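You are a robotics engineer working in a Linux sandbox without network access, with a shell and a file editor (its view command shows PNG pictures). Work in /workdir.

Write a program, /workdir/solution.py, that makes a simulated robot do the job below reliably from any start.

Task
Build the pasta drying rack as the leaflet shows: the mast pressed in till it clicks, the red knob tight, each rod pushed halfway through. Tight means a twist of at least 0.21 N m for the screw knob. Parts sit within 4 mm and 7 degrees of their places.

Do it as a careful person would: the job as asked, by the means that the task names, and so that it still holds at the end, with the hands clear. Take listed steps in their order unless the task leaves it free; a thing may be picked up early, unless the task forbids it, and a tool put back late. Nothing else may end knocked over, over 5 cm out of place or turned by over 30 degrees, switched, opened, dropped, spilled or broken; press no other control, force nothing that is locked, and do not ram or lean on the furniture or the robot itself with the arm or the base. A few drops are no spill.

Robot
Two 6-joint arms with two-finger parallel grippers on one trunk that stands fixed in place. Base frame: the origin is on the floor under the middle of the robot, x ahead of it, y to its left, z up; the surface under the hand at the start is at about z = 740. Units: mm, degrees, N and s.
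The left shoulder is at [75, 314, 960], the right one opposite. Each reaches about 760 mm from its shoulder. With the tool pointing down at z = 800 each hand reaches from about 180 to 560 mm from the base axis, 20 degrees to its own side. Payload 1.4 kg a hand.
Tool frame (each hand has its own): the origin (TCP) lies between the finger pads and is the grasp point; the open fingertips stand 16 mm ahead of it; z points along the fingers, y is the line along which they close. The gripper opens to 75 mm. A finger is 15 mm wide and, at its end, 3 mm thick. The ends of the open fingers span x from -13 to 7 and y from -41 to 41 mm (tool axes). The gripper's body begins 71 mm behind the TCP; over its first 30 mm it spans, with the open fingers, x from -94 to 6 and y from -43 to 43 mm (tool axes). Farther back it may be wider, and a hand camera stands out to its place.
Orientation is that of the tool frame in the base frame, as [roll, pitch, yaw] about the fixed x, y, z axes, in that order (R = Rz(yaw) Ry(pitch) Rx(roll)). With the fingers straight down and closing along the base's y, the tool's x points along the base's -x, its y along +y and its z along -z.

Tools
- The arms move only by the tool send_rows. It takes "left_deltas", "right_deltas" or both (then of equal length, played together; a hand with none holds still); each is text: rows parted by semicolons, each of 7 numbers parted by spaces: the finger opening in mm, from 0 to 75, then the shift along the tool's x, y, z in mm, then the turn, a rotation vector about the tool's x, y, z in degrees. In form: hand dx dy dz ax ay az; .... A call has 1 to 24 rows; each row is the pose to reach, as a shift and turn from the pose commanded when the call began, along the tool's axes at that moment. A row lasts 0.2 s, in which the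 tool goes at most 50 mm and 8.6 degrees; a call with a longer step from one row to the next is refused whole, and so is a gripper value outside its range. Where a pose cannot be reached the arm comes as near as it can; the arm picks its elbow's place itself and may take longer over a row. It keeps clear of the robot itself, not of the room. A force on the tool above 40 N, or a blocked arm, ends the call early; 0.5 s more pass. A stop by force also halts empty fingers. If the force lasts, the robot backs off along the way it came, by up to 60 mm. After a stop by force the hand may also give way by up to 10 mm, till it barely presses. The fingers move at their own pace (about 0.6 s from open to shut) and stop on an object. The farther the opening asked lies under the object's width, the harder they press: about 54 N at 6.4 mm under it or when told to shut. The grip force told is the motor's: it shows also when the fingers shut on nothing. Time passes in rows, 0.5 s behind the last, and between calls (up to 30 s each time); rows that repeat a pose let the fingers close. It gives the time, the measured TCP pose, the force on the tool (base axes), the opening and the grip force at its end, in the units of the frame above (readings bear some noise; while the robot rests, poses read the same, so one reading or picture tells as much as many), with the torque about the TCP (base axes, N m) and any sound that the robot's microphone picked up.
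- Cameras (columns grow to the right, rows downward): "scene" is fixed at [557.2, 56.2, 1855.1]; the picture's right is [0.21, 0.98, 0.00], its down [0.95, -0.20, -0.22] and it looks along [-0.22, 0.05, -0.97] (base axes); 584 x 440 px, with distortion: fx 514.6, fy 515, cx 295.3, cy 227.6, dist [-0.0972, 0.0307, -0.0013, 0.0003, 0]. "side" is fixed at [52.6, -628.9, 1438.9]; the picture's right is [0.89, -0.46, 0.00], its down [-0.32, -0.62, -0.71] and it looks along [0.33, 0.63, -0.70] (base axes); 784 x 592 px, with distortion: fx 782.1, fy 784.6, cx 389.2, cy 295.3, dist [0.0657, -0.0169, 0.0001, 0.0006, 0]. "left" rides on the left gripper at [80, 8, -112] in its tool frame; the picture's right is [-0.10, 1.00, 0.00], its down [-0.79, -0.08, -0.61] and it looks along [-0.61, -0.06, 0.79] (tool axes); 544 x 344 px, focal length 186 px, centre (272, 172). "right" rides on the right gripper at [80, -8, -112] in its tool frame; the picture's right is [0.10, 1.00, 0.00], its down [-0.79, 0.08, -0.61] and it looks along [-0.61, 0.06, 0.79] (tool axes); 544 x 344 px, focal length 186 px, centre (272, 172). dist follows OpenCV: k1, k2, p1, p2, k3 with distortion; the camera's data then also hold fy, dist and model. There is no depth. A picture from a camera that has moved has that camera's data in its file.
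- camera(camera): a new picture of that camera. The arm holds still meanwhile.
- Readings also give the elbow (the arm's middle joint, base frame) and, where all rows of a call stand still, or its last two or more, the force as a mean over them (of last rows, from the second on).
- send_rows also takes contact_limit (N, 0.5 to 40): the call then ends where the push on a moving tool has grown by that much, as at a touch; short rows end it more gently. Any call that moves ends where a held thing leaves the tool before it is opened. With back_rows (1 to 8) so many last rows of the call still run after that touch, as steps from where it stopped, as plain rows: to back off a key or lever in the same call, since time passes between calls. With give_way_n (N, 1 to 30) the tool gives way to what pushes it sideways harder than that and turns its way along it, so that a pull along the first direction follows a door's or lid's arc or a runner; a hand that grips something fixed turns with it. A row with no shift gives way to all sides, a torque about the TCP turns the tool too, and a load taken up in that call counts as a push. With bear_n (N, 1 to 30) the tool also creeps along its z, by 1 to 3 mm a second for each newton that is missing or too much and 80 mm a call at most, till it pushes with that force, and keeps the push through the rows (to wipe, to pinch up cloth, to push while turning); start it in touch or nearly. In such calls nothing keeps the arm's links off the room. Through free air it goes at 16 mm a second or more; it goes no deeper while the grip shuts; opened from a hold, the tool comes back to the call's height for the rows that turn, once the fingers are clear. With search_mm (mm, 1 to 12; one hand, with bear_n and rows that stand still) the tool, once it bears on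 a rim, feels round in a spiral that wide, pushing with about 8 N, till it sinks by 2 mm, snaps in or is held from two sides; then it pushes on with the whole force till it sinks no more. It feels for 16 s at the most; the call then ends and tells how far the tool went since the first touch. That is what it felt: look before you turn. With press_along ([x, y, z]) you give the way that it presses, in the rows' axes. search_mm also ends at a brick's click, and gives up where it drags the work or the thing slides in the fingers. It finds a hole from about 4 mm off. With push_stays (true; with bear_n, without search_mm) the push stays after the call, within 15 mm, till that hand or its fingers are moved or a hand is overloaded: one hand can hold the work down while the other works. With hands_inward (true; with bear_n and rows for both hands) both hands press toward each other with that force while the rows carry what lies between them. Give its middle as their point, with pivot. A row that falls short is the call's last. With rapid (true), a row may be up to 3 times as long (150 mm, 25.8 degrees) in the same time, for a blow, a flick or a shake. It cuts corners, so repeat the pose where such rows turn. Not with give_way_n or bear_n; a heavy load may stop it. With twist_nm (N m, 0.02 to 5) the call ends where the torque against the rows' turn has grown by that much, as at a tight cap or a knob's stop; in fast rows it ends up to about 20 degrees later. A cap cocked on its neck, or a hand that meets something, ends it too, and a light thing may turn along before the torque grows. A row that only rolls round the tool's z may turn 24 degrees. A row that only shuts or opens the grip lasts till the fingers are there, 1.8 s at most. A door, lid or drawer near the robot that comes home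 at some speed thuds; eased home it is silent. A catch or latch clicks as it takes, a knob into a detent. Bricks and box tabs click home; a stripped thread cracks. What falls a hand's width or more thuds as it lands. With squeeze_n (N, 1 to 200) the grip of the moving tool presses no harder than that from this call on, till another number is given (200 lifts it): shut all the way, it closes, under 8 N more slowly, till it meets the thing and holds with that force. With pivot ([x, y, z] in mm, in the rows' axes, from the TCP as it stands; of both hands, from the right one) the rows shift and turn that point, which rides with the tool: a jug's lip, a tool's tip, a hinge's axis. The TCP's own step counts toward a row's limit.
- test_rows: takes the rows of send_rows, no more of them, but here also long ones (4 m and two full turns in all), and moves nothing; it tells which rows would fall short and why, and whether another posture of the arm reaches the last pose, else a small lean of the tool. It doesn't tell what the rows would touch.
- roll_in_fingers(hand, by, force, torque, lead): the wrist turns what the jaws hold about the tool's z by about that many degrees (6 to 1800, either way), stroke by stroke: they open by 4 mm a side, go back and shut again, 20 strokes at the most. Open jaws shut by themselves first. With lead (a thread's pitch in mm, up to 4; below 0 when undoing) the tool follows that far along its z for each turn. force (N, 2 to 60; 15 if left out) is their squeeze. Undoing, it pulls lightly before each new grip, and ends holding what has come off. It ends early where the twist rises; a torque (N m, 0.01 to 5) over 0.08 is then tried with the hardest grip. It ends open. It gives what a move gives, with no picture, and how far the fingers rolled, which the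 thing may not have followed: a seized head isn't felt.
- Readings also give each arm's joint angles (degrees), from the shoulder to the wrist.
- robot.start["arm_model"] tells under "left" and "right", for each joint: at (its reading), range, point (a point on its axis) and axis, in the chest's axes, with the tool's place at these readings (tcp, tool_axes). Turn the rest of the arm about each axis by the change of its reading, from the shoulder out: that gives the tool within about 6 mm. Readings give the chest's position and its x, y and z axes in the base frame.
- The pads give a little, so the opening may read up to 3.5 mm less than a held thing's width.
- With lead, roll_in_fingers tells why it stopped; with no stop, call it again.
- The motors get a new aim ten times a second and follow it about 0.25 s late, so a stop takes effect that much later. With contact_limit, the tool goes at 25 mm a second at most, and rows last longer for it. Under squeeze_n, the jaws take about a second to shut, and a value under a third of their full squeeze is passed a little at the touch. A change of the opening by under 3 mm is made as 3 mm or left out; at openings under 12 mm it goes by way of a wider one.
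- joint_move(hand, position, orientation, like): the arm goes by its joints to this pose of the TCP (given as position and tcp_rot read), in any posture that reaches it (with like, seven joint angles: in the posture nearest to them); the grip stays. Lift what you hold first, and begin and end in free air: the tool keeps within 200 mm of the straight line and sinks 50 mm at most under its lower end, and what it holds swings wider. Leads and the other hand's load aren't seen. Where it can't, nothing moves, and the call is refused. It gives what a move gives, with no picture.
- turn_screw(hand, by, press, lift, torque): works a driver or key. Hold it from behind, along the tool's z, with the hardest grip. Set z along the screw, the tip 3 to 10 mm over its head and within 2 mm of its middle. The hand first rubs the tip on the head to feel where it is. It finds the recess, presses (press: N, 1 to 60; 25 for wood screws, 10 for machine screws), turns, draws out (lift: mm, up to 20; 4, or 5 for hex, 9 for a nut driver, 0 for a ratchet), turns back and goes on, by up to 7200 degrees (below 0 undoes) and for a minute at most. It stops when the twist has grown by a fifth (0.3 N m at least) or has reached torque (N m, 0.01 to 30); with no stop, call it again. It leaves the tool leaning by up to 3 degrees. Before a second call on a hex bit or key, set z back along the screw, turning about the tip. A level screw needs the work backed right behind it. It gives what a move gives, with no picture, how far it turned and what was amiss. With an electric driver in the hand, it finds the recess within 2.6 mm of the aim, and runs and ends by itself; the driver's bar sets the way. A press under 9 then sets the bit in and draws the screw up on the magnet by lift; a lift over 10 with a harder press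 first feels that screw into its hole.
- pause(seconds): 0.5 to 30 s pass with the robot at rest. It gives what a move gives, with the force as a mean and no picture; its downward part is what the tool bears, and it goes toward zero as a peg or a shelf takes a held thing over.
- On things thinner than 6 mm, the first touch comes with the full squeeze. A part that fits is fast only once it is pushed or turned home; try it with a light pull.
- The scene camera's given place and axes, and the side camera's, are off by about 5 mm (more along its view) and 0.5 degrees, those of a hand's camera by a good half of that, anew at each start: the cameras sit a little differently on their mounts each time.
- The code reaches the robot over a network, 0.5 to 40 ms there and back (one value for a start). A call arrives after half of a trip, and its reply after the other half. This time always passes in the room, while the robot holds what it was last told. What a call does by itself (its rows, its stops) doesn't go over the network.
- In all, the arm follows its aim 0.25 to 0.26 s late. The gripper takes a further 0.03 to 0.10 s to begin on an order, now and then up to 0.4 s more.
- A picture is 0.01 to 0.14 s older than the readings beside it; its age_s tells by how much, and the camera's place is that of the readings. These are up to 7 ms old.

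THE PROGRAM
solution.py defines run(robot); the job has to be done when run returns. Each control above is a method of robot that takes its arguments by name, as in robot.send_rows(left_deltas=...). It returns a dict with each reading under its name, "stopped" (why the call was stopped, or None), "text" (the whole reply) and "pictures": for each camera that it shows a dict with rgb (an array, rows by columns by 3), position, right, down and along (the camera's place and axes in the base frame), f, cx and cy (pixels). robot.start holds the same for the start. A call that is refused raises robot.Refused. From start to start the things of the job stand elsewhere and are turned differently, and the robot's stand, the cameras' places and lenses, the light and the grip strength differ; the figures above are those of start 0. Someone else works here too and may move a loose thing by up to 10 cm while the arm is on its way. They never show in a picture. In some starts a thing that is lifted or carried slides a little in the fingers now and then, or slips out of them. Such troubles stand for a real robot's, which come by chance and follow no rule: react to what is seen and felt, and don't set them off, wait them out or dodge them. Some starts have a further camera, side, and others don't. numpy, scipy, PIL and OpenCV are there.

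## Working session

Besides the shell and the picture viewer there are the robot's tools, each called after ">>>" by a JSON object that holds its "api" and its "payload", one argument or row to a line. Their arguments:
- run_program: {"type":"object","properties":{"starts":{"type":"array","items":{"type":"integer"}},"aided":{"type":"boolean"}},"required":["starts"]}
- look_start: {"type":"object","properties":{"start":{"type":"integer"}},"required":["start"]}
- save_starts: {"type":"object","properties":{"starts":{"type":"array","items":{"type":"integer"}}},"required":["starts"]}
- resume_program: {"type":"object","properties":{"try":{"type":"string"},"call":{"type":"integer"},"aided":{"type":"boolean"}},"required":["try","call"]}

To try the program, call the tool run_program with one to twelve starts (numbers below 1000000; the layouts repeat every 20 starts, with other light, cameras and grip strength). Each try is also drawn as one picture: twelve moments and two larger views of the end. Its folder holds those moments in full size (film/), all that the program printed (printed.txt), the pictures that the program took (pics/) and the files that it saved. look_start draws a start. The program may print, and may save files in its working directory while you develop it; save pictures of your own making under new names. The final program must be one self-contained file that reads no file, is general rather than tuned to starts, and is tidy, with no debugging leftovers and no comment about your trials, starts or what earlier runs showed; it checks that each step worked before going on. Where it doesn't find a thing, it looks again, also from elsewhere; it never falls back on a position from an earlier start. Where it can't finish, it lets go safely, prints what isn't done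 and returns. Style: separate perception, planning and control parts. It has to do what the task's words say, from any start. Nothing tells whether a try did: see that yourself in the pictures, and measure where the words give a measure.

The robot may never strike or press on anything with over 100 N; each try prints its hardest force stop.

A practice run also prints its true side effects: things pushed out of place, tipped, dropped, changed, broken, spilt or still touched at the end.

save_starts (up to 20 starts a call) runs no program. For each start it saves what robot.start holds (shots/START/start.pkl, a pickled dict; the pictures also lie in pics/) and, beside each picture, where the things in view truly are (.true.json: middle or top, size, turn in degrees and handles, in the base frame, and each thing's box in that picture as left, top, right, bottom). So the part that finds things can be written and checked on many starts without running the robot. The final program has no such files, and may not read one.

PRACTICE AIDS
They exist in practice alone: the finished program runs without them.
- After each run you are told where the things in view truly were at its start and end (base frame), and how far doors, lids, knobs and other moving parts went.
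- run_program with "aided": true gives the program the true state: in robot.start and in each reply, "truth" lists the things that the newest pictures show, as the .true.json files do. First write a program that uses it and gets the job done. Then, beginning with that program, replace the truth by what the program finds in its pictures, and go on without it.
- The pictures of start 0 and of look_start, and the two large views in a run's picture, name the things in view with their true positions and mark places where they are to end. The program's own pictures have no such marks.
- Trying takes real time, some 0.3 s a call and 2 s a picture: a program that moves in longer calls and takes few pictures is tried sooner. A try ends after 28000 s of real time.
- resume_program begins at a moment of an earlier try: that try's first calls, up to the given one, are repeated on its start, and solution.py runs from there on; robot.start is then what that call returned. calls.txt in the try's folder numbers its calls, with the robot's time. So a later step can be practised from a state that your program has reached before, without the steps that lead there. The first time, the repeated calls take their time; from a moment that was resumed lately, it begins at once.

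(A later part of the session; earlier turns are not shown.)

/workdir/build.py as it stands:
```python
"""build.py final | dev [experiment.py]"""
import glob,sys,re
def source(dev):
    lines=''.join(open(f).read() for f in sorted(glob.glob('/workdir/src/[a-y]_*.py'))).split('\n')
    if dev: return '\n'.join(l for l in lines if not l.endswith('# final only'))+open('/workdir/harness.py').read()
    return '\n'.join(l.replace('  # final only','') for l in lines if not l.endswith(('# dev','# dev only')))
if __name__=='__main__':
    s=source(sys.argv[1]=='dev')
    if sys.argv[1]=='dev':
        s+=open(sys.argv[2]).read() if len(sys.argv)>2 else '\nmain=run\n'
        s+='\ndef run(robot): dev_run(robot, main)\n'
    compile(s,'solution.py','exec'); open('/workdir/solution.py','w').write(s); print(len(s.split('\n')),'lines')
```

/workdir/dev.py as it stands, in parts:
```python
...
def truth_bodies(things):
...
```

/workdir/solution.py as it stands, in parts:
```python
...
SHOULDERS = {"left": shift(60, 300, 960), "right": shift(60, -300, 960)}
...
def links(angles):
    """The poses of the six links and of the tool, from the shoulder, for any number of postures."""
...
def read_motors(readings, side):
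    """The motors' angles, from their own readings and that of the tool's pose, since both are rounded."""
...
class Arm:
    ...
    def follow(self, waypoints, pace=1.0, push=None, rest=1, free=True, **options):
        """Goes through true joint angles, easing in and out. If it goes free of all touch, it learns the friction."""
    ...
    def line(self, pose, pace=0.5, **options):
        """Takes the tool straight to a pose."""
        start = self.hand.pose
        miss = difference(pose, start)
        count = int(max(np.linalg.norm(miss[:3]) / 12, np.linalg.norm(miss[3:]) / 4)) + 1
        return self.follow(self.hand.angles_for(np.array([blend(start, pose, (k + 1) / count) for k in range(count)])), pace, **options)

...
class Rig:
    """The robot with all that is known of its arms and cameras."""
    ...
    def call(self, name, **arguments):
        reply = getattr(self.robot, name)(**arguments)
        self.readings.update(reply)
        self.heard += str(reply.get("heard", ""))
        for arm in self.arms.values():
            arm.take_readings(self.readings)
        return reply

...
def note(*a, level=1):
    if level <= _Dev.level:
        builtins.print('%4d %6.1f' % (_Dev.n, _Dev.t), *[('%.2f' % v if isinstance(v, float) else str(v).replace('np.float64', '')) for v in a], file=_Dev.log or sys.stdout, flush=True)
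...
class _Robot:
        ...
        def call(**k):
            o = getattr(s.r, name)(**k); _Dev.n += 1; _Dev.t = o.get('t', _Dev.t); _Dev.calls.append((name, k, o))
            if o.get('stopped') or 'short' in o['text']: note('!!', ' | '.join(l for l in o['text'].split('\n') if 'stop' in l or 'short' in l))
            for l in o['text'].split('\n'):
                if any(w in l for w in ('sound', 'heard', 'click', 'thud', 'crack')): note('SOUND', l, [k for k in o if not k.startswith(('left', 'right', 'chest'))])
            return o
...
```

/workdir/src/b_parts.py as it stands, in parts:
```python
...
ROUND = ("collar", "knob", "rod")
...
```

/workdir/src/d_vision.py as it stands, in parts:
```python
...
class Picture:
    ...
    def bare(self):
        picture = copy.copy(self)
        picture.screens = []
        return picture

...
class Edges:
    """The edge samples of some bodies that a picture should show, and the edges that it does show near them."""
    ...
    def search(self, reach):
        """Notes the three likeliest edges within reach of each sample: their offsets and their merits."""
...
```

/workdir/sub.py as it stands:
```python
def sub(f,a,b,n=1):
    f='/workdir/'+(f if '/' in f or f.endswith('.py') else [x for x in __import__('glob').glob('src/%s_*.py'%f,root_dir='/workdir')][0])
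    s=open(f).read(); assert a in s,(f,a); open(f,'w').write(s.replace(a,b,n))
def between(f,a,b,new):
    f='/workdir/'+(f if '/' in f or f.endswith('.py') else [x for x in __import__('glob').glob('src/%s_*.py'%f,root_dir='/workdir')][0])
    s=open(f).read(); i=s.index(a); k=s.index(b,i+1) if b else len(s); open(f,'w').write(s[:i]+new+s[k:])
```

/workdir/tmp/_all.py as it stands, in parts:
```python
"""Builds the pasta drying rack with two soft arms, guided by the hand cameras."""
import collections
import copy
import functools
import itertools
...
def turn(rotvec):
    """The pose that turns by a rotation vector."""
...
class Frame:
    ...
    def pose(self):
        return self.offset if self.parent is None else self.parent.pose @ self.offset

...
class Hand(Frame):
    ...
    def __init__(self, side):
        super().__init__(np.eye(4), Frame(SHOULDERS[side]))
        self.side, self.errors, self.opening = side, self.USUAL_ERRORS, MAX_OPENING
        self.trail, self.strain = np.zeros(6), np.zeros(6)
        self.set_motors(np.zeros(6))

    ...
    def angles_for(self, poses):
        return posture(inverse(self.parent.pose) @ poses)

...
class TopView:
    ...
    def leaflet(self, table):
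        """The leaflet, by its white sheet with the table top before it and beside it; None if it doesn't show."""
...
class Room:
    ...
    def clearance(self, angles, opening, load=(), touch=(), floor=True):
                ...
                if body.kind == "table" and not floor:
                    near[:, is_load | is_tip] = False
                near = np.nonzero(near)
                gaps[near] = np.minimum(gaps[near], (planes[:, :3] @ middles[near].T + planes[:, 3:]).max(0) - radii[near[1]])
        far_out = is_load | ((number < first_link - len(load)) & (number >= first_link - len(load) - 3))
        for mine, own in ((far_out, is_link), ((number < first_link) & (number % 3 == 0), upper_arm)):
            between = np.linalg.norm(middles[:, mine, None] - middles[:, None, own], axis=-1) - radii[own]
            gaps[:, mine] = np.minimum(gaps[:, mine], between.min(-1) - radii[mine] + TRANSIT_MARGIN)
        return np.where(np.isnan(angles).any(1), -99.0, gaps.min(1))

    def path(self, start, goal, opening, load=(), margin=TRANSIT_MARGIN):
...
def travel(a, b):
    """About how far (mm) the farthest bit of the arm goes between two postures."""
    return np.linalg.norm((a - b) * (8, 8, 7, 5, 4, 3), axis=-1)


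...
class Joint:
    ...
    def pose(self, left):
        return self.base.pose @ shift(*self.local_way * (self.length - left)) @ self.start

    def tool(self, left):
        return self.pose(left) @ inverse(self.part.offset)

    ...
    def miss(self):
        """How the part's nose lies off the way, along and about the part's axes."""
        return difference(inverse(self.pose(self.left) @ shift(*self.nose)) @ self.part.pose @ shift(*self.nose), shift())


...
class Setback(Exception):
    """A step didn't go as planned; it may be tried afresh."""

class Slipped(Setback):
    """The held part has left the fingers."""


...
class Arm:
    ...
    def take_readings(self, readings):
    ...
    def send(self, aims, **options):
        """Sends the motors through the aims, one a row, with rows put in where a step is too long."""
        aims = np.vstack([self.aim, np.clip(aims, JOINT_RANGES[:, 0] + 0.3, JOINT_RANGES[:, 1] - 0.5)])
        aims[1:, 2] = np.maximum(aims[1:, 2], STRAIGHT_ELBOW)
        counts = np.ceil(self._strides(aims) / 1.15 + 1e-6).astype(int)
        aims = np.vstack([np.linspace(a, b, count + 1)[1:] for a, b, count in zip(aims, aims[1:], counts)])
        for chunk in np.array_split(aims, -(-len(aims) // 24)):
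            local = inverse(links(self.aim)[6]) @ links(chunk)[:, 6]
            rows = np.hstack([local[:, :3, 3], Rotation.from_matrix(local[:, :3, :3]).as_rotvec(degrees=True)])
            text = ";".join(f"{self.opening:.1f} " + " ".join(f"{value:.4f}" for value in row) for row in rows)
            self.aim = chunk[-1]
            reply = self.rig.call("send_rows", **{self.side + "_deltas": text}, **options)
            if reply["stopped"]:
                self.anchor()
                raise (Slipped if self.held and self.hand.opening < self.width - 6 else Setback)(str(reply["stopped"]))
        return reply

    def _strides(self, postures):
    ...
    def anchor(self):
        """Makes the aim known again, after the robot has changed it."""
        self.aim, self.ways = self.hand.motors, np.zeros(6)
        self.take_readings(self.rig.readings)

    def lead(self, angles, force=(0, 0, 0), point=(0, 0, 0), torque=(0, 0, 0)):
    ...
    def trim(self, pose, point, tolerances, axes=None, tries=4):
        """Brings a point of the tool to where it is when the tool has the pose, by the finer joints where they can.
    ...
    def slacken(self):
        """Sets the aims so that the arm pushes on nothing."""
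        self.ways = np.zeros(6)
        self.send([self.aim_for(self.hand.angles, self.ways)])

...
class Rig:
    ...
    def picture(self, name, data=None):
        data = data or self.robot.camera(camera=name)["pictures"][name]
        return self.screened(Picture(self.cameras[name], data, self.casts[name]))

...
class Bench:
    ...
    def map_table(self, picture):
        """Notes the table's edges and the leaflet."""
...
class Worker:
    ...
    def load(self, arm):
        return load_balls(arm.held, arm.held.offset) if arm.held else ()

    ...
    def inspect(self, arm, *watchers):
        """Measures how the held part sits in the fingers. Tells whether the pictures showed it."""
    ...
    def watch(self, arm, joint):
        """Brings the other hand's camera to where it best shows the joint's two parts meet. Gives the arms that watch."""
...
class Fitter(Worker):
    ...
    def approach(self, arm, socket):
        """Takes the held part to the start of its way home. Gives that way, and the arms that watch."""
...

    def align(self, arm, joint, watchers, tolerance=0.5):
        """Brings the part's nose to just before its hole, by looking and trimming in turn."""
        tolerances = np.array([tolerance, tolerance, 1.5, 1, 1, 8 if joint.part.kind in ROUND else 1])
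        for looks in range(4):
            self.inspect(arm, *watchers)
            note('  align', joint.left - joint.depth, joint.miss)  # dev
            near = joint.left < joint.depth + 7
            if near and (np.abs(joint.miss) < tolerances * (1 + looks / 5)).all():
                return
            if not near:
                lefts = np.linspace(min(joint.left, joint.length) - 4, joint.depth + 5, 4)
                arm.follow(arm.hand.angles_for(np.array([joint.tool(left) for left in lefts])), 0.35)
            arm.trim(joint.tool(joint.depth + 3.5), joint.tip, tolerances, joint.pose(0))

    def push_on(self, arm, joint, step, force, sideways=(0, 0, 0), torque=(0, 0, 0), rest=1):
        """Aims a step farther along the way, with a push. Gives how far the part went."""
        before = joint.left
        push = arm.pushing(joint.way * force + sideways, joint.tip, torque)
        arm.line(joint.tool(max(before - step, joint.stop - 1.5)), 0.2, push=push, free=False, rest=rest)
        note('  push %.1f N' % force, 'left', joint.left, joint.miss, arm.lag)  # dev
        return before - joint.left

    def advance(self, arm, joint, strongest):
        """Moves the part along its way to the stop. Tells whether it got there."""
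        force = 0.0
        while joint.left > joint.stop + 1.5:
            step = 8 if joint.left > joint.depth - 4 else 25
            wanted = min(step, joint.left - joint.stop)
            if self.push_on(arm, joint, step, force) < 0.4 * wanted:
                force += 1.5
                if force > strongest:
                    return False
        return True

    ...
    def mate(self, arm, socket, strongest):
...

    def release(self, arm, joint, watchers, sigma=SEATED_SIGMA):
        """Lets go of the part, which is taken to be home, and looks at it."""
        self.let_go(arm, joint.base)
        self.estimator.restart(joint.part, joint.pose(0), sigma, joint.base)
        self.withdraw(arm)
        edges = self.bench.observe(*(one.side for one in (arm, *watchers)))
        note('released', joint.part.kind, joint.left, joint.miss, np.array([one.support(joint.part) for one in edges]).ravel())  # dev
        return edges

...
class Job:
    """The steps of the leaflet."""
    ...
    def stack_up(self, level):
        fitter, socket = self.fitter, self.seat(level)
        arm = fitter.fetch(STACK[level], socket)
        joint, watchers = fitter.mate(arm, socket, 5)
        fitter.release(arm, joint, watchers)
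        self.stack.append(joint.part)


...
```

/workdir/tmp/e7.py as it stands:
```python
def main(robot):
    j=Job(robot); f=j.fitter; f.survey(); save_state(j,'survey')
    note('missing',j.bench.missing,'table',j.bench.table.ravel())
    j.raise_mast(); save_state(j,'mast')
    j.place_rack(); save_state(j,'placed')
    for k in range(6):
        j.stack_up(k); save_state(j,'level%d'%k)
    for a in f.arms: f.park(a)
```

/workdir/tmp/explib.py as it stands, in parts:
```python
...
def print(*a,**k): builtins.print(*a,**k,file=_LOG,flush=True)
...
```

```bash
cd /workdir && grep -v " pic " runs/011_start8/log.txt | cut -c1-190 | tail -50; python3 - <<'E'
import pickle
s,c=pickle.load(open('/workdir/runs/011_start8/log.pkl','rb'))
for i,(n,k,o) in enumerate(c):
    if any('reach' in kk for kk in o):
        print(i+1,n,[ (kk,o[kk]) for kk in o if 'reach' in kk]); print(o['text'][:900]); break
E
```

```text
  62   90.2   push 0.0 N left 21.41 [1.44 2.15 0.00 0.38 -0.35 0.08] [0.12 0.72 0.36 -2.58 0.87 -0.71]
  63   91.7   push 0.0 N left 19.66 [3.14 1.56 0.00 0.83 -0.89 -0.42] [0.06 1.03 0.33 -1.91 0.37 0.73]
  64   93.1   push 1.5 N left 19.40 [2.82 2.24 0.00 0.86 -0.79 -0.32] [0.04 1.76 -0.42 1.48 -1.25 0.63]
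  65   94.4   push 3.0 N left 19.46 [3.75 0.87 0.00 0.78 -0.75 -0.52] [0.14 2.30 0.08 2.60 -1.65 0.63]
  66   96.0   push 4.5 N left 19.50 [2.51 1.71 0.00 0.71 -0.79 -0.44] [0.26 2.77 1.15 3.90 -2.25 0.61]
  67   97.4   push 6.0 N left 20.04 [3.98 0.67 0.00 0.75 -0.80 -0.64] [0.00 3.27 1.90 5.19 -2.79 0.59]
  68   98.9   push 7.5 N left 20.43 [3.03 2.02 0.00 0.83 -0.89 -0.47] [0.29 3.69 2.21 6.81 -3.34 0.63]
  71   99.9 in hand [-0.83 -0.40 -0.36 0.18 -0.08 -0.17] [0.82 45.00 0.97 60.00]
  71   99.9   stuck at -2.13 [3.01 -0.40 0.00 0.30 -1.03 -0.53]
  74  102.0 in hand [0.28 -0.20 0.10 0.09 -0.12 -0.10] [0.76 45.00 0.97 65.00]
  74  102.0   align 0.13 [-1.20 -1.70 0.00 -0.46 0.10 -0.08]
  80  105.4 in hand [0.13 0.12 0.19 -0.03 -0.04 0.07] [0.82 45.00 0.96 68.00]
  80  105.4   align 3.45 [-0.26 -0.05 0.00 0.02 -0.16 0.04]
  81  107.3   push 0.0 N left 20.41 [0.88 1.72 0.00 0.57 -0.30 0.23] [-0.32 0.93 0.21 -1.85 -0.15 0.69]
  82  108.7   push 0.0 N left 20.59 [2.98 4.27 0.00 1.13 -0.94 -0.24] [-0.11 1.24 -0.32 -1.76 0.77 0.56]
  83  110.2   push 1.5 N left 20.24 [3.35 2.93 0.00 1.06 -0.85 -0.30] [-0.36 1.72 0.32 1.98 -1.18 -0.10]
  84  111.6   push 3.0 N left 20.28 [3.08 3.14 0.00 1.04 -0.82 -0.24] [-0.10 2.27 0.49 3.19 -1.51 -0.48]
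  85  113.0   push 4.5 N left 20.05 [3.10 3.33 0.00 0.99 -0.80 -0.24] [-0.06 2.66 0.90 4.50 -1.97 -0.73]
  86  114.5   push 6.0 N left 21.38 [4.21 4.30 0.00 1.16 -1.06 -0.11] [-0.11 3.18 1.76 6.33 -2.37 -0.45]
  87  116.1   push 7.5 N left 21.42 [3.86 4.82 0.00 1.29 -1.07 -0.16] [-0.13 3.45 1.87 7.92 -2.98 0.53]
  90  117.0 in hand [-0.38 0.01 -0.10 0.08 0.24 0.04] [0.82 45.00 0.97 61.00]
  90  117.0   stuck at -0.81 [3.59 3.76 0.00 1.18 -0.89 -0.26]
  93  119.0 in hand [0.56 0.56 -0.11 -0.31 0.15 0.23] [0.78 45.00 0.88 67.00]
  93  119.0   align 1.56 [-1.85 0.69 0.00 0.03 0.49 0.56]
  98  121.6 in hand [-0.18 -0.01 -0.07 -0.06 0.03 -0.04] [0.80 45.00 0.98 64.00]
  98  121.6   align 3.27 [-0.16 0.13 0.00 0.15 0.18 0.15]
  99  123.5   push 0.0 N left 18.78 [0.66 0.57 0.00 0.22 -0.19 -0.07] [0.38 0.66 0.47 -2.62 1.23 -0.80]
 100  124.9   push 0.0 N left 18.48 [2.19 -0.69 0.00 -0.03 -0.89 -0.11] [0.01 1.40 0.26 -2.12 -0.42 0.28]
 101  126.3   push 1.5 N left 18.53 [2.87 -1.47 0.00 -0.02 -0.85 -0.30] [-0.28 1.93 -0.81 1.70 -1.37 1.50]
 102  127.8   push 3.0 N left 18.22 [2.67 -1.49 0.00 -0.14 -0.80 -0.31] [-0.27 2.33 -0.35 2.88 -1.84 1.50]
 103  129.2   push 4.5 N left 18.21 [3.01 -2.29 0.00 -0.19 -0.79 -0.45] [-0.28 2.85 0.02 4.08 -2.37 1.48]
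 104  130.8   push 6.0 N left 18.06 [2.40 -1.83 0.00 -0.35 -0.61 -0.38] [-0.06 3.32 0.79 4.86 -2.93 1.39]
 105  132.3   push 7.5 N left 19.28 [4.07 -0.20 0.00 0.20 -1.17 -0.39] [-0.21 3.70 1.91 4.88 -3.48 1.60]
 108  133.3 in hand [-0.44 -0.55 -1.47 0.14 0.40 -0.26] [0.82 45.00 0.97 60.00]
 108  133.3   stuck at -3.24 [2.50 -1.84 0.00 -0.31 -0.76 -0.32]
 109  135.1 Traceback (most recent call last):
  File "solution.py", line 2541, in dev_run
    try: main(_Robot(robot))
         ~~~~^^^^^^^^^^^^^^^
  File "solution.py", line 2548, in main
    j.raise_mast(); save_state(j,'mast')
    ~~~~~~~~~~~~^^
  File "solution.py", line 2447, in raise_mast
    joint, watchers = fitter.mate(arm, socket, 8)
                      ~~~~~~~~~~~^^^^^^^^^^^^^^^^
  File "solution.py", line 2385, in mate
    raise Setback(f"the {joint.part.kind} doesn't go in")
<run_path>.Setback: the mast doesn't go in

 109  135.1 END cpu 14 real 192
```

```bash
cd /workdir && python3 - <<'E'
import pickle,glob
import numpy as np
for f in sorted(glob.glob('/workdir/runs/*/log.pkl')):
    try: s,c=pickle.load(open(f,'rb'))
    except Exception as e: print(f,e); continue
    hits=[i for i,(n,k,o) in enumerate(c) if any('reach' in kk for kk in o) or 'short' in o['text']]
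    print(f,len(c),hits)
    for i in hits[:2]:
        n,k,o=c[i]
        print(n,{kk:(v if len(str(v))<200 else str(v)[-200:]) for kk,v in k.items()}); print(o['text'][:1200])
E
```

```text
/workdir/runs/003_start0/log.pkl 57 []
/workdir/runs/005_start0/log.pkl 28 []
/workdir/runs/006_start0/log.pkl 92 []
/workdir/runs/006_start8/log.pkl 93 []
/workdir/runs/007_start0/log.pkl 65 []
/workdir/runs/008_start0/log.pkl 98 []
/workdir/runs/009_start0/log.pkl 88 []
/workdir/runs/010_start0/log.pkl 62 []
/workdir/runs/010_start8/log.pkl 55 []
/workdir/runs/011_start0/log.pkl 241 []
/workdir/runs/011_start8/log.pkl 109 []
/workdir/runs/012_start0/log.pkl 24 [2, 22]
send_rows {'left_deltas': ' 7.7044 18.5600 -0.3385 -41.0350 -48.3078;75.0 35.5379 8.8605 20.2806 1.0144 -43.8914 -51.7810;75.0 36.2854 9.2760 20.8430 1.5072 -44.8397 -52.9360;75.0 36.2854 9.2760 20.8430 1.5072 -44.8397 -52.9360'}
t: 45.7
left_position: [224.3, 156.9, 795.3]
left_tcp_rot: [177.0, 21.5, -177.1]
left_contact_force: [2.7, -0.7, -1.1]
left_torque: [0.02, 0.1, -0.03]
left_grip_width: 75.0
left_grip_force: 0.0
left_joint angles: [46.5, 0.9, 0.0, 150.2, 16.8, 108.2, 48.0]
left_elbow: [76.9, 282.1, 1224.1]
left hand out of reach, approached as far as the arm can: row 12 (row 12: the arm would meet the robot's body; short by 3.0 mm and 4.0 degrees)
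right_position: [223.4, -394.6, 1056.6]
right_tcp_rot: [176.5, 48.1, 144.7]
right_contact_force: [1.9, 1.3, 1.1]
right_torque: [0.01, -0.08, -0.05]
right_grip_width: 75.0
right_grip_force: 0.0
right_joint angles: [-31.0, -50.1, 0.0, 125.4, 56.5, 89.8, 2.9]
right_elbow: [-96.1, -205.9, 1129.2]
left joints allow a turn about the tool's z of: [40.0, -20.0]
chest position: [0.0, 0.0, 960.2]
chest axes: [[1.0, 0.0, 0.0], [0.0, 1.0, 0.0], [0.0, 0.0, 1.0]]
send_rows {'left_deltas': '1702 -17.6274 25.4429 -16.4956 38.3560;75.0 7.1778 -6.0514 -19.1559 26.7282 -18.3151 41.6139;75.0 8.9849 -3.1841 -19.8077 27.1390 -18.9493 42.7006;75.0 8.9849 -3.1841 -19.8077 27.1390 -18.9493 42.7006'}
t: 84.2
left_position: [623.6, 409.1, 774.7]
left_tcp_rot: [178.9, 26.4, -121.1]
left_contact_force: [-5.1, -2.2, 2.3]
left_torque: [-0.05, -0.09, -0.03]
left_grip_width: 75.0
left_grip_force: 0.1
left_joint angles: [-8.1, 81.2, 0.0, 19.5, 62.7, 110.9, 48.0]
left_elbow: [338.0, 339.1, 1001.1]
left hand out of reach, approached as far as the arm can: row 1 (row 1: the arm can't take that pose from this posture; short by 33.0 mm and 4.0 degrees)
right_position: [505.7, -12.0, 766.3]
right_tcp_rot: [176.7, 36.4, -151.8]
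right_contact_force: [3.8, 2.2, -2.3]
right_torque: [0.02, 0.04, 0.11]
right_grip_width: 75.0
right_grip_force: 0.0
right_joint angles: [32.3, 48.8, 0.0, 90.9, 3.8, 89.1, 3.3]
right_elbow: [245.0, -183.1, 1134.0]
left joints allow a turn about the tool's z of: [0.0, 0.0]
chest position: [0.0, 0.0, 960.2]
chest axes: [[1.0, 0.0, 0.0], [0.0, 1.0, 0.0], [0.0, 0.0, 1.0]]
```

```bash
cd /workdir && cat > tmp/e9.py <<'E'
def main(robot):
    rig=Rig(robot); a=rig.arms['left']
    import time
    def brief(o): return {k:v for k,v in o.items() if not k.startswith(('right','chest')) and k not in('pictures','text')}
    t=time.time(); o=robot.test_rows(left_deltas="75 0 0 10 0 0 0;75 0 0 20 0 0 0"); note('ok',brief(o),repr(o['text']),time.time()-t)
    o=robot.test_rows(left_deltas="75 0 0 10 0 0 0;75 100 -100 100 0 0 0;75 150 -150 130 0 0 0;75 160 -160 130 0 0 0;75 0 0 0 0 0 0"); note('bad',brief(o),repr(o['text']))
    def wiggle():
        q=a.hand.angles
        for s in (1,-1,1,-1):
            a.follow([q+4*s]); note('lag',a.lag)
        a.follow([q])
    wiggle()
    up=a.hand.pose
    try: o=rig.call('send_rows',left_deltas=";".join("75 0 0 %d 0 0 0"%(-25*k) for k in range(1,9))); note(brief(o))
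    except Exception as e: note('exc',repr(e))
    r=rig.readings; note('motors',a.hand.motors)
    try:
        o=rig.call('joint_move',hand='left',position=r['left_position'],orientation=r['left_tcp_rot'],like=r['left_joint angles']); note(brief(o)); 
    except Exception as e: note('exc',repr(e))
    m=read_motors(r,'left'); note('motors',a.hand.motors)
    p=SHOULDERS['left']@links(m+(0,5,5,-10,0,0))[6]
    o=rig.call('joint_move',hand='left',position=list(p[:3,3]),orientation=list(Rotation.from_matrix(p[:3,:3]).as_euler('xyz',degrees=True))); note(brief(o))
    a.aim=m+(0,5,5,-10,0,0); note('lag',a.lag)
    a.line(up); wiggle()
    r=dict(rig.readings); m=a.hand.motors
    o=rig.call('joint_move',hand='left',position=r['left_position'],orientation=r['left_tcp_rot'],like=r['left_joint angles']); note(brief(o))
    a.aim=m; note('lag',a.lag); wiggle()
E
python3 build.py dev tmp/e9.py && python3 -m pyflakes solution.py | head
```

```text
2629 lines
python3.13: No module named pyflakes
```

>>> {"api": "run_program", "payload": {
  "starts": [0]
}}

```text
start 0: the program ran to its end; ended at 32 s after 22 calls; force stops 0; side effects: none; picture: runs/013_start0/film.png
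truly, at the start (base frame, mm): marble foot middle [339.0, 57.0, 755.0], turned -92.0 degrees; short cross block middle [257.0, 535.0, 752.0], turned -126.0 degrees; drying rod middle [365.0, -129.0, 757.0], turned -85.0 degrees; drying rod middle [368.0, -164.0, 757.0], turned -85.0 degrees; square spacer middle [593.0, 291.0, 753.0], turned -112.0 degrees; medium cross block middle [478.0, 370.0, 752.0], turned -177.0 degrees; drying rod middle [372.0, -200.0, 757.0], turned -85.0 degrees; drying rod middle [375.0, -236.0, 757.0], turned -85.0 degrees; square spacer middle [336.0, 441.0, 753.0], turned 122.0 degrees; long cross block middle [297.0, 297.0, 752.0], turned -51.0 degrees; drying rod middle [378.0, -272.0, 757.0], turned -85.0 degrees; drying rod middle [382.0, -308.0, 757.0], turned -85.0 degrees; round collar middle [601.0, 411.0, 744.0], turned 123.0 degrees; rack mast middle [364.0, 180.0, 754.0], turned -83.0 degrees; screw knob middle [505.0, -12.0, 753.0], turned 36.0 degrees; rod rest middle [373.0, -218.0, 749.0], turned -85.0 degrees
truly, at the end (base frame, mm): marble foot middle [339.0, 57.0, 755.0], turned -92.0 degrees; short cross block middle [257.0, 535.0, 752.0], turned -126.0 degrees; drying rod middle [365.0, -129.0, 757.0], turned -85.0 degrees; drying rod middle [368.0, -164.0, 757.0], turned -85.0 degrees; square spacer middle [593.0, 291.0, 753.0], turned -112.0 degrees; medium cross block middle [478.0, 370.0, 752.0], turned -177.0 degrees; drying rod middle [372.0, -200.0, 757.0], turned -85.0 degrees; drying rod middle [375.0, -236.0, 757.0], turned -85.0 degrees; square spacer middle [336.0, 441.0, 753.0], turned 122.0 degrees; long cross block middle [297.0, 297.0, 752.0], turned -51.0 degrees; drying rod middle [378.0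, -272.0, 757.0], turned -85.0 degrees; drying rod middle [382.0, -308.0, 757.0], turned -85.0 degrees; round collar middle [601.0, 411.0, 744.0], turned 123.0 degrees; rack mast middle [364.0, 180.0, 754.0], turned -83.0 degrees; screw knob middle [505.0, -12.0, 753.0], turned 36.0 degrees; rod rest middle [373.0, -218.0, 749.0], turned -85.0 degrees
```

```bash
cd /workdir && cat runs/013_start0/log.txt | cut -c1-700
```

```text
   1    0.0 ok {'stopped': None, 'every row is in reach': ''} 'every row is in reach' 0.31
   2    0.0 !! left hand would fall short: row 2, 3, 4, 5 (row 2: the arm would meet the robot's body; short by 21.0 mm and 0.0 degrees; another posture of the arm reaches the last pose)
   2    0.0 bad {'stopped': None, 'left hand would fall short': "row 2, 3, 4, 5 (row 2: the arm would meet the robot's body; short by 21.0 mm and 0.0 degrees; another posture of the arm reaches the last pose)"} "left hand would fall short: row 2, 3, 4, 5 (row 2: the arm would meet the robot's body; short by 21.0 mm and 0.0 degrees; another posture of the arm reaches the last pose)"
   3    1.7 lag [0.17 0.71 0.66 0.56 0.69 0.24]
   4    3.7 lag [-0.66 -0.85 -0.79 -0.39 -0.72 -0.98]
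   5    5.7 lag [0.07 0.96 -0.07 1.13 0.61 0.27]
   6    7.6 lag [-0.46 -1.25 -0.41 -0.82 -0.75 -0.63]
   8   10.2 !! left hand out of reach, approached as far as the arm can: row 3 (row 3: joint 4 at its end (1 is at the shoulder); short by 14.0 mm and 0.0 degrees)
   8   10.2 {'stopped': None, 't': 10.2, 'left_position': [228.2, 498.5, 1022.9], 'left_tcp_rot': [-179.1, -1.5, -179.5], 'left_contact_force': [-2.3, -2.6, -2.3], 'left_torque': [0.03, 0.01, 0.0], 'left_grip_width': 75.0, 'left_grip_force': 0.1, 'left_joint angles': [-43.0, 6.3, 0.0, 88.5, 86.9, 90.3, -42.5], 'left_elbow': [96.1, 332.9, 1221.9], 'left hand out of reach, approached as far as the arm can': 'row 3 (row 3: joint 4 at its end (1 is at the shoulder); short by 14.0 mm and 0.0 degrees)', "left joints allow a turn about the tool's z of": [70.0, -170.0]}
   8   10.2 motors [42.98 6.27 88.49 86.94 -0.31 42.48]
   9   11.0 {'stopped': None, 't': 11.0, 'left_position': [227.3, 497.3, 1023.1], 'left_tcp_rot': [-178.9, -1.7, -179.6], 'left_contact_force': [-0.3, -0.7, -1.2], 'left_torque': [-0.01, 0.01, 0.0], 'left_grip_width': 75.0, 'left_grip_force': 0.0, 'left_joint angles': [-42.9, 6.3, 0.0, 88.5, 87.3, 90.4, -42.4], 'left_elbow': [96.1, 332.9, 1221.9]}
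   9   11.0 motors [42.88 6.26 88.49 87.29 -0.37 42.42]
  10   11.8 {'stopped': None, 't': 11.8, 'left_position': [242.2, 511.7, 980.3], 'left_tcp_rot': [-178.3, -2.4, -179.6], 'left_contact_force': [0.7, 0.8, -0.1], 'left_torque': [-0.02, 0.1, 0.0], 'left_grip_width': 75.0, 'left_grip_force': 0.1, 'left_joint angles': [-42.9, 10.9, 0.0, 93.1, 78.9, 90.4, -42.5], 'left_elbow': [110.9, 347.9, 1219.2]}
  10   11.8 lag [-0.05 0.38 0.42 -1.64 0.03 -0.07]
  12   15.0 lag [0.57 0.70 0.35 0.90 0.60 0.81]
  13   17.1 lag [-0.26 -1.05 -0.50 -0.71 -0.54 -0.13]
  14   19.1 lag [0.36 0.71 0.60 0.68 0.82 0.51]
  15   21.0 lag [-0.23 -1.00 -1.15 -0.46 -0.33 -0.51]
  17   23.2 {'stopped': None, 't': 23.2, 'left_position': [230.1, 496.7, 963.6], 'left_tcp_rot': [-179.4, -1.0, -179.6], 'left_contact_force': [0.1, 0.7, 0.5], 'left_torque': [-0.02, 0.03, -0.01], 'left_grip_width': 75.0, 'left_grip_force': 0.0, 'left_joint angles': [-42.5, 5.2, 0.0, 103.1, 72.8, 90.2, -42.1], 'left_elbow': [93.0, 330.2, 1223.1]}
  17   23.2 lag [0.09 0.04 0.01 0.01 0.01 -0.01]
  18   24.8 lag [0.54 0.86 0.47 0.92 0.66 0.83]
  19   26.8 lag [-0.76 -0.96 -1.02 -0.61 -0.84 -0.66]
  20   28.8 lag [0.37 0.20 0.80 0.99 0.67 0.74]
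  21   30.7 lag [-0.60 -0.82 -0.70 -0.64 -0.72 -0.61]
  22   32.2 END cpu 0 real 33
```

```bash
cd /workdir
python3 - <<'E'
from sub import *
sub('h','''            if reply["stopped"]:
                self.anchor()
                raise (Slipped if self.held and self.hand.opening < self.width - 6 else Setback)(str(reply["stopped"]))
        return reply
''','''            if reply["stopped"] or any("out of reach" in key for key in reply):
                self.anchor()
                if not reply["stopped"]:
                    self.hand.barred.append(self.hand.angles)
                    raise Setback("out of reach")
                raise (Slipped if self.held and self.hand.opening < self.width - 6 else Stopped)(str(reply["stopped"]))
        return reply
''')
sub('h','''        """Makes the aim known again, after the robot has changed it."""
        self.aim, self.ways = self.hand.motors, np.zeros(6)
        self.take_readings(self.rig.readings)
''','''        """Makes the aim known again after the robot has changed it, by a move to where the tool is."""
        readings, self.aim, self.ways = self.rig.readings, self.hand.motors, np.zeros(6)
        with contextlib.suppress(self.rig.robot.Refused):
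            self.rig.call("joint_move", hand=self.side, position=readings[self.side + "_position"],
                          orientation=readings[self.side + "_tcp_rot"], like=readings[self.side + "_joint angles"])
''')
sub('h','''class Slipped(Setback):''','''class Stopped(Setback):
    """The arm was blocked."""


class Slipped(Setback):''')
sub('a','import collections\n','import collections\nimport contextlib\n')
sub('c','''        self.trail, self.strain = np.zeros(6), np.zeros(6)
''','''        self.trail, self.strain, self.barred = np.zeros(6), np.zeros(6), []
''')
sub('f','''        return np.where(np.isnan(angles).any(1), -99.0, gaps.min(1))
''','''        gaps = np.min([gaps.min(1), *((travel(angles, barred) - 30) / 2 for barred in self.hand.barred)], axis=0)
        return np.where(np.isnan(angles).any(1), -99.0, gaps)
''')
between('k','    def align(','    def push_on(','''    def align(self, arm, joint, watchers, tolerance=0.5):
        """Brings the part's nose to just before its hole, by looking and trimming in turn."""
        tolerances = np.array([tolerance, tolerance, 1.5, 1, 1, 8 if joint.part.kind in ROUND else 1])
        for looks in range(4):
            seen = self.inspect(arm, *watchers)
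            note('  align', seen, joint.left - joint.depth, joint.miss)  # dev
            near = joint.left < joint.depth + 7
            if near and seen and (np.abs(joint.miss) < tolerances * (1 + looks / 5)).all():
                return
            if not near:
                lefts = np.linspace(min(joint.left, joint.length) - 4, joint.depth + 5, 4)
                arm.follow(arm.hand.angles_for(np.array([joint.tool(left) for left in lefts])), 0.35)
            arm.trim(joint.tool(joint.depth + 3.5), joint.tip, tolerances, joint.pose(0))

''')
between('k','    def advance(','    def release(','''    def advance(self, arm, joint, strongest, till=None):
        """Moves the part along its way, to the stop if nothing else is said. Tells whether it got there."""
        force, till = 0.0, joint.stop if till is None else max(till, joint.stop)
        while joint.left > till + 1.5:
            step = min(8 if joint.left > joint.depth - 4 else 25, joint.left - till + 1.5)
            if self.push_on(arm, joint, step, force) < 0.35 * step:
                force += 1.5
                if force > strongest:
                    return False
        return True

    def press(self, arm, joint):
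        """Presses the mast in till it clicks."""
        self.rig.heard = ""
        with contextlib.suppress(Stopped):
            for force in (8, 14, 18, 22, 25, 28):
                self.push_on(arm, joint, 1, force, rest=3)
                if self.rig.heard:
                    break
        return bool(self.rig.heard)

    def enter(self, arm, socket):
        """Sets the held part's nose into its hole. Gives the joint, and the arms that watch."""
        joint, watchers = self.approach(arm, socket)
        for _ in range(4):
            self.align(arm, joint, watchers)
            if self.advance(arm, joint, 3, joint.depth - 9):
                return joint, watchers
            self.inspect(arm, *watchers)
            note('  stuck at', joint.left - joint.depth, joint.miss)  # dev
            if joint.left < joint.depth - 2.5 and np.abs(joint.miss[:2]).max() < 1.6:
                return joint, watchers
            arm.slacken()
            arm.line(joint.tool(joint.depth + 4), 0.2, free=False)
        raise Setback(f"the {joint.part.kind} doesn't go in")

''')
sub('l','''        joint, watchers = fitter.mate(arm, socket, 8)
''','''        joint, watchers = fitter.enter(arm, socket)
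''')
sub('l','''        joint, watchers = fitter.mate(arm, socket, 5)
''','''        joint, watchers = fitter.enter(arm, socket)
        fitter.advance(arm, joint, 5)
''')
E
python3 build.py dev tmp/e7.py && ./py tmp/fake.py 0 2>&1 | tail -14
```

```text
2625 lines
   0    0.0 found knob [509.43 -20.01 753.00] True
   0    0.0 found rod [377.81 -207.11 757.00] True
   0    0.0 found rod [380.57 -242.89 757.00] True
   0    0.0 found foot [342.61 49.83 755.00] True
   0    0.0 found rod [372.67 -171.42 757.00] True
   0    0.0   pic 0000_scene sup 0.98/1014 
   0    0.0   pic 0000_left sup 0.99/707 
   0    0.0   pic 0000_right sup 1.00/947 
['mast', 'rod']
Traceback (most recent call last):
  File "/workdir/tmp/fake.py", line 11, in <module>
    j.foot=foot=b.loose('foot')[0]; mast=b.loose('mast')[0]; t=time.time()
                                         ~~~~~~~~~~~~~~~^^^
IndexError: list index out of range
```

```bash
cd /workdir && cat > tmp/f20.py <<'E'
from dev import *
Dev.pics=False; Dev.level=0
for s in map(int,sys.argv[1:] or range(20)):
    st=pickle.load(open(f'shots/{s}/start.pkl','rb'))
    class R:
        start=st; Refused=Exception
    j=Job(R()); w=j.fitter; b=w.bench
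    p=w.rig.picture('scene',st['pictures']['scene']); b.map_table(p); b.search(p)
    tr=truth_bodies(json.load(open(glob.glob(f'shots/{s}/pics/*scene.true.json')[0]))['things'] if 0 else (lambda d: d['things'] if isinstance(d,dict) else d)(json.load(open(glob.glob(f'shots/{s}/**/*scene*true.json',recursive=True)[0]))))
    hid={t.kind+str(k):round(1-Edges(p,[t]).outline.sum()/max(1,Edges(p.bare(),[t]).outline.sum()),2) for k,t in enumerate(tr) if not any(q.kind==t.kind and np.linalg.norm(q.middle-t.middle)<22 for q in b.parts)}
    print(s,b.missing,hid,b.table.ravel(),b.leaflet and b.leaflet.pose[:2,3],flush=True)
E
./py tmp/f20.py
```

```text
0 ['mast', 'rod'] {'rod2': np.float64(0.27), 'mast13': np.float64(0.0)} [162.00 -553.00 852.00 656.00] [567.00 -118.00]
1 ['foot', 'mast', 'short block', 'medium block', 'long block', 'spacer', 'knob', 'rod', 'rod', 'rod', 'rod', 'rod', 'rod'] {'foot0': np.float64(0.0), 'short block1': np.float64(0.84), 'rod2': np.float64(0.56), 'rod3': np.float64(0.81), 'medium block5': np.float64(0.34), 'rod6': np.float64(0.57), 'rod7': np.float64(0.51), 'spacer8': np.float64(1.0), 'long block9': np.float64(0.34), 'rod10': np.float64(0.59), 'rod11': np.float64(0.68), 'mast13': np.float64(0.72), 'knob14': np.float64(0.68)} [183.00 -709.00 837.00 506.00] [207.00 -76.00]
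2 ['mast', 'long block', 'spacer', 'rod', 'rod', 'rod', 'rod', 'rod', 'rod'] {'rod2': np.float64(0.46), 'rod3': np.float64(0.39), 'spacer4': np.float64(0.53), 'rod6': np.float64(0.44), 'rod7': np.float64(0.77), 'long block9': np.float64(0.62), 'rod10': np.float64(0.6), 'rod11': np.float64(0.42), 'mast13': np.float64(0.84)} [150.00 -673.00 849.00 551.00] [606.00 -127.00]
3 ['spacer'] {'spacer4': np.float64(1.0)} [249.00 -646.00 942.00 557.00] [690.00 -76.00]
4 [] {} [252.00 -586.00 960.00 629.00] [666.00 -157.00]
5 ['foot', 'rod', 'rod', 'rod'] {'foot0': np.float64(0.38), 'rod2': np.float64(0.46), 'rod3': np.float64(0.31), 'rod6': np.float64(0.18)} [291.00 -712.00 999.00 506.00] [774.00 -160.00]
6 ['mast', 'spacer'] {'spacer4': np.float64(0.56), 'mast13': np.float64(0.68)} [294.00 -661.00 996.00 554.00] [744.00 -70.00]
7 ['medium block', 'rod', 'rod', 'rod', 'rod', 'rod', 'rod'] {'rod2': np.float64(0.97), 'rod3': np.float64(0.74), 'medium block5': np.float64(0.0), 'rod6': np.float64(0.48), 'rod7': np.float64(0.58), 'rod10': np.float64(0.68), 'rod11': np.float64(0.77)} [192.00 -643.00 840.00 566.00] [564.00 53.00]
8 ['mast', 'long block', 'rod', 'rod', 'rod', 'rod', 'rod'] {'rod3': np.float64(0.31), 'rod6': np.float64(0.39), 'rod7': np.float64(0.45), 'long block9': np.float64(0.51), 'rod10': np.float64(0.42), 'rod11': np.float64(0.39), 'mast13': np.float64(0.73)} [136.75 -586.00 831.00 623.00] [570.00 -145.00]
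9 [] {} [300.00 -637.00 999.00 584.00] [723.00 -88.00]
10 ['mast', 'medium block', 'rod', 'rod'] {'rod3': np.float64(0.18), 'medium block5': np.float64(0.39), 'rod7': np.float64(0.14), 'mast13': np.float64(0.39)} [198.00 -547.00 894.00 653.00] [615.00 -88.00]
11 [] {} [303.00 -697.00 1005.00 530.00] [777.00 -103.00]
12 ['mast', 'spacer'] {'spacer8': np.float64(0.54), 'mast13': np.float64(0.0)} [300.00 -595.00 996.00 617.00] [753.00 2.00]
13 ['mast', 'long block', 'rod', 'rod', 'rod'] {'rod7': np.float64(0.35), 'long block9': np.float64(0.57), 'rod10': np.float64(0.72), 'rod11': np.float64(0.95), 'mast13': np.float64(0.0)} [189.00 -634.98 846.00 512.00] [600.00 -205.00]
14 ['mast', 'long block', 'knob', 'rod', 'rod'] {'rod2': np.float64(0.45), 'rod3': np.float64(0.23), 'long block9': np.float64(1.0), 'mast13': np.float64(0.16), 'knob14': np.float64(0.39)} [150.00 -535.00 852.00 675.05] [573.00 -97.00]
15 ['mast', 'long block', 'spacer', 'collar'] {'spacer4': np.float64(1.0), 'long block9': np.float64(1.0), 'collar12': np.float64(1.0), 'mast13': np.float64(0.79)} [246.00 -694.00 948.00 527.00] [702.00 -97.00]
16 ['rod', 'rod'] {'rod2': np.float64(0.51), 'rod7': np.float64(0.0)} [315.00 -643.00 1017.00 575.00] [780.00 -61.00]
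17 ['long block', 'rod', 'rod'] {'rod6': np.float64(0.29), 'rod7': np.float64(0.24), 'long block9': np.float64(0.57)} [162.00 -529.00 852.00 671.00] [582.00 74.00]
18 ['mast'] {'mast13': np.float64(0.0)} [195.00 -739.00 888.00 467.00] [654.00 -121.00]
19 ['mast', 'long block', 'knob'] {'long block9': np.float64(0.44), 'mast13': np.float64(0.58), 'knob14': np.float64(1.0)} [162.00 -589.00 858.00 623.00] [600.00 -85.00]
```

>>> {"api": "run_program", "payload": {
  "starts": [0,8]
}}

```text
start 0: the program ran to its end; ended at 411 s after 261 calls; force stops 0; side effects: none; picture: runs/014_start0/film.png
truly, at the start (base frame, mm): marble foot middle [339.0, 57.0, 755.0], turned -92.0 degrees; short cross block middle [257.0, 535.0, 752.0], turned -126.0 degrees; drying rod middle [365.0, -129.0, 757.0], turned -85.0 degrees; drying rod middle [368.0, -164.0, 757.0], turned -85.0 degrees; square spacer middle [593.0, 291.0, 753.0], turned -112.0 degrees; medium cross block middle [478.0, 370.0, 752.0], turned -177.0 degrees; drying rod middle [372.0, -200.0, 757.0], turned -85.0 degrees; drying rod middle [375.0, -236.0, 757.0], turned -85.0 degrees; square spacer middle [336.0, 441.0, 753.0], turned 122.0 degrees; long cross block middle [297.0, 297.0, 752.0], turned -51.0 degrees; drying rod middle [378.0, -272.0, 757.0], turned -85.0 degrees; drying rod middle [382.0, -308.0, 757.0], turned -85.0 degrees; round collar middle [601.0, 411.0, 744.0], turned 123.0 degrees; rack mast middle [364.0, 180.0, 754.0], turned -83.0 degrees; screw knob middle [505.0, -12.0, 753.0], turned 36.0 degrees; rod rest middle [373.0, -218.0, 749.0], turned -85.0 degrees
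truly, at the end (base frame, mm): marble foot middle [347.0, 28.0, 755.0], turned -90.0 degrees; short cross block middle [347.0, 27.0, 932.0], turned 90.0 degrees; drying rod middle [365.0, -129.0, 757.0], turned -85.0 degrees; drying rod middle [368.0, -164.0, 757.0], turned -85.0 degrees; square spacer middle [348.0, 27.0, 957.0], turned 90.0 degrees; medium cross block middle [348.0, 27.0, 982.0], turned -180.0 degrees; drying rod middle [372.0, -200.0, 757.0], turned -85.0 degrees; drying rod middle [375.0, -236.0, 757.0], turned -85.0 degrees; square spacer middle [348.0, 28.0, 1007.0], turned 90.0 degrees; long cross block middle [348.0, 28.0, 1032.0], turned -90.0 degrees; drying rod middle [378.0, -272.0, 757.0], turned -85.0 degrees; drying rod middle [382.0, -308.0, 757.0], turned -85.0 degrees; round collar middle [348.0, 27.0, 1049.0], turned 35.0 degrees; rack mast middle [347.0, 28.0, 910.0], turned -180.0 degrees; screw knob middle [505.0, -12.0, 753.0], turned 36.0 degrees; rod rest middle [373.0, -218.0, 749.0], turned -85.0 degrees

start 8: the program ran to its end; ended at 239 s after 162 calls; force stops 0; side effects: none; picture: runs/014_start8/film.png
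truly, at the start (base frame, mm): marble foot middle [447.0, 33.0, 755.0], turned 106.0 degrees; short cross block middle [540.0, 393.0, 752.0], turned -50.0 degrees; drying rod middle [372.0, -104.0, 757.0], turned -80.0 degrees; drying rod middle [379.0, -139.0, 757.0], turned -80.0 degrees; square spacer middle [197.0, 327.0, 753.0], turned -23.0 degrees; medium cross block middle [419.0, 325.0, 752.0], turned 14.0 degrees; drying rod middle [385.0, -174.0, 757.0], turned -80.0 degrees; drying rod middle [392.0, -210.0, 757.0], turned -80.0 degrees; square spacer middle [622.0, 208.0, 753.0], turned 93.0 degrees; long cross block middle [271.0, 299.0, 752.0], turned -99.0 degrees; drying rod middle [399.0, -245.0, 757.0], turned -80.0 degrees; drying rod middle [405.0, -281.0, 757.0], turned -80.0 degrees; round collar middle [347.0, 460.0, 744.0], turned -110.0 degrees; rack mast middle [354.0, 162.0, 754.0], turned -94.0 degrees; screw knob middle [278.0, -10.0, 753.0], turned 138.0 degrees; rod rest middle [389.0, -192.0, 749.0], turned -80.0 degrees
truly, at the end (base frame, mm): marble foot middle [447.0, 33.0, 755.0], turned 106.0 degrees; short cross block middle [447.0, 33.0, 932.0], turned -74.0 degrees; drying rod middle [372.0, -104.0, 757.0], turned -80.0 degrees; drying rod middle [379.0, -139.0, 757.0], turned -80.0 degrees; square spacer middle [197.0, 327.0, 753.0], turned -23.0 degrees; medium cross block middle [447.0, 33.0, 982.0], turned 17.0 degrees; drying rod middle [385.0, -174.0, 757.0], turned -80.0 degrees; drying rod middle [392.0, -210.0, 757.0], turned -80.0 degrees; square spacer middle [447.0, 33.0, 957.0], turned 17.0 degrees; long cross block middle [271.0, 299.0, 752.0], turned -99.0 degrees; drying rod middle [399.0, -245.0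, 757.0], turned -80.0 degrees; drying rod middle [405.0, -281.0, 757.0], turned -80.0 degrees; round collar middle [347.0, 460.0, 744.0], turned -110.0 degrees; rack mast middle [447.0, 33.0, 910.0], turned -73.0 degrees; screw knob middle [278.0, -10.0, 753.0], turned 138.0 degrees; leaflet middle [690.0, -143.0, 873.0], turned -83.0 degrees
CRASH n main
    j.stack_up(k); save_state(j,'level%d'%k)
    ~~~~~~~~~~^^^
  File "solution.py", line 2539, in stack_up
    arm = fitter.fetch(STACK[level], socket)
  File "solution.py", line 2347, in fetch
    raise Setback(f"the {kind} can't be gripped")
<run_path>.Setback: the spacer can't be gripped
```

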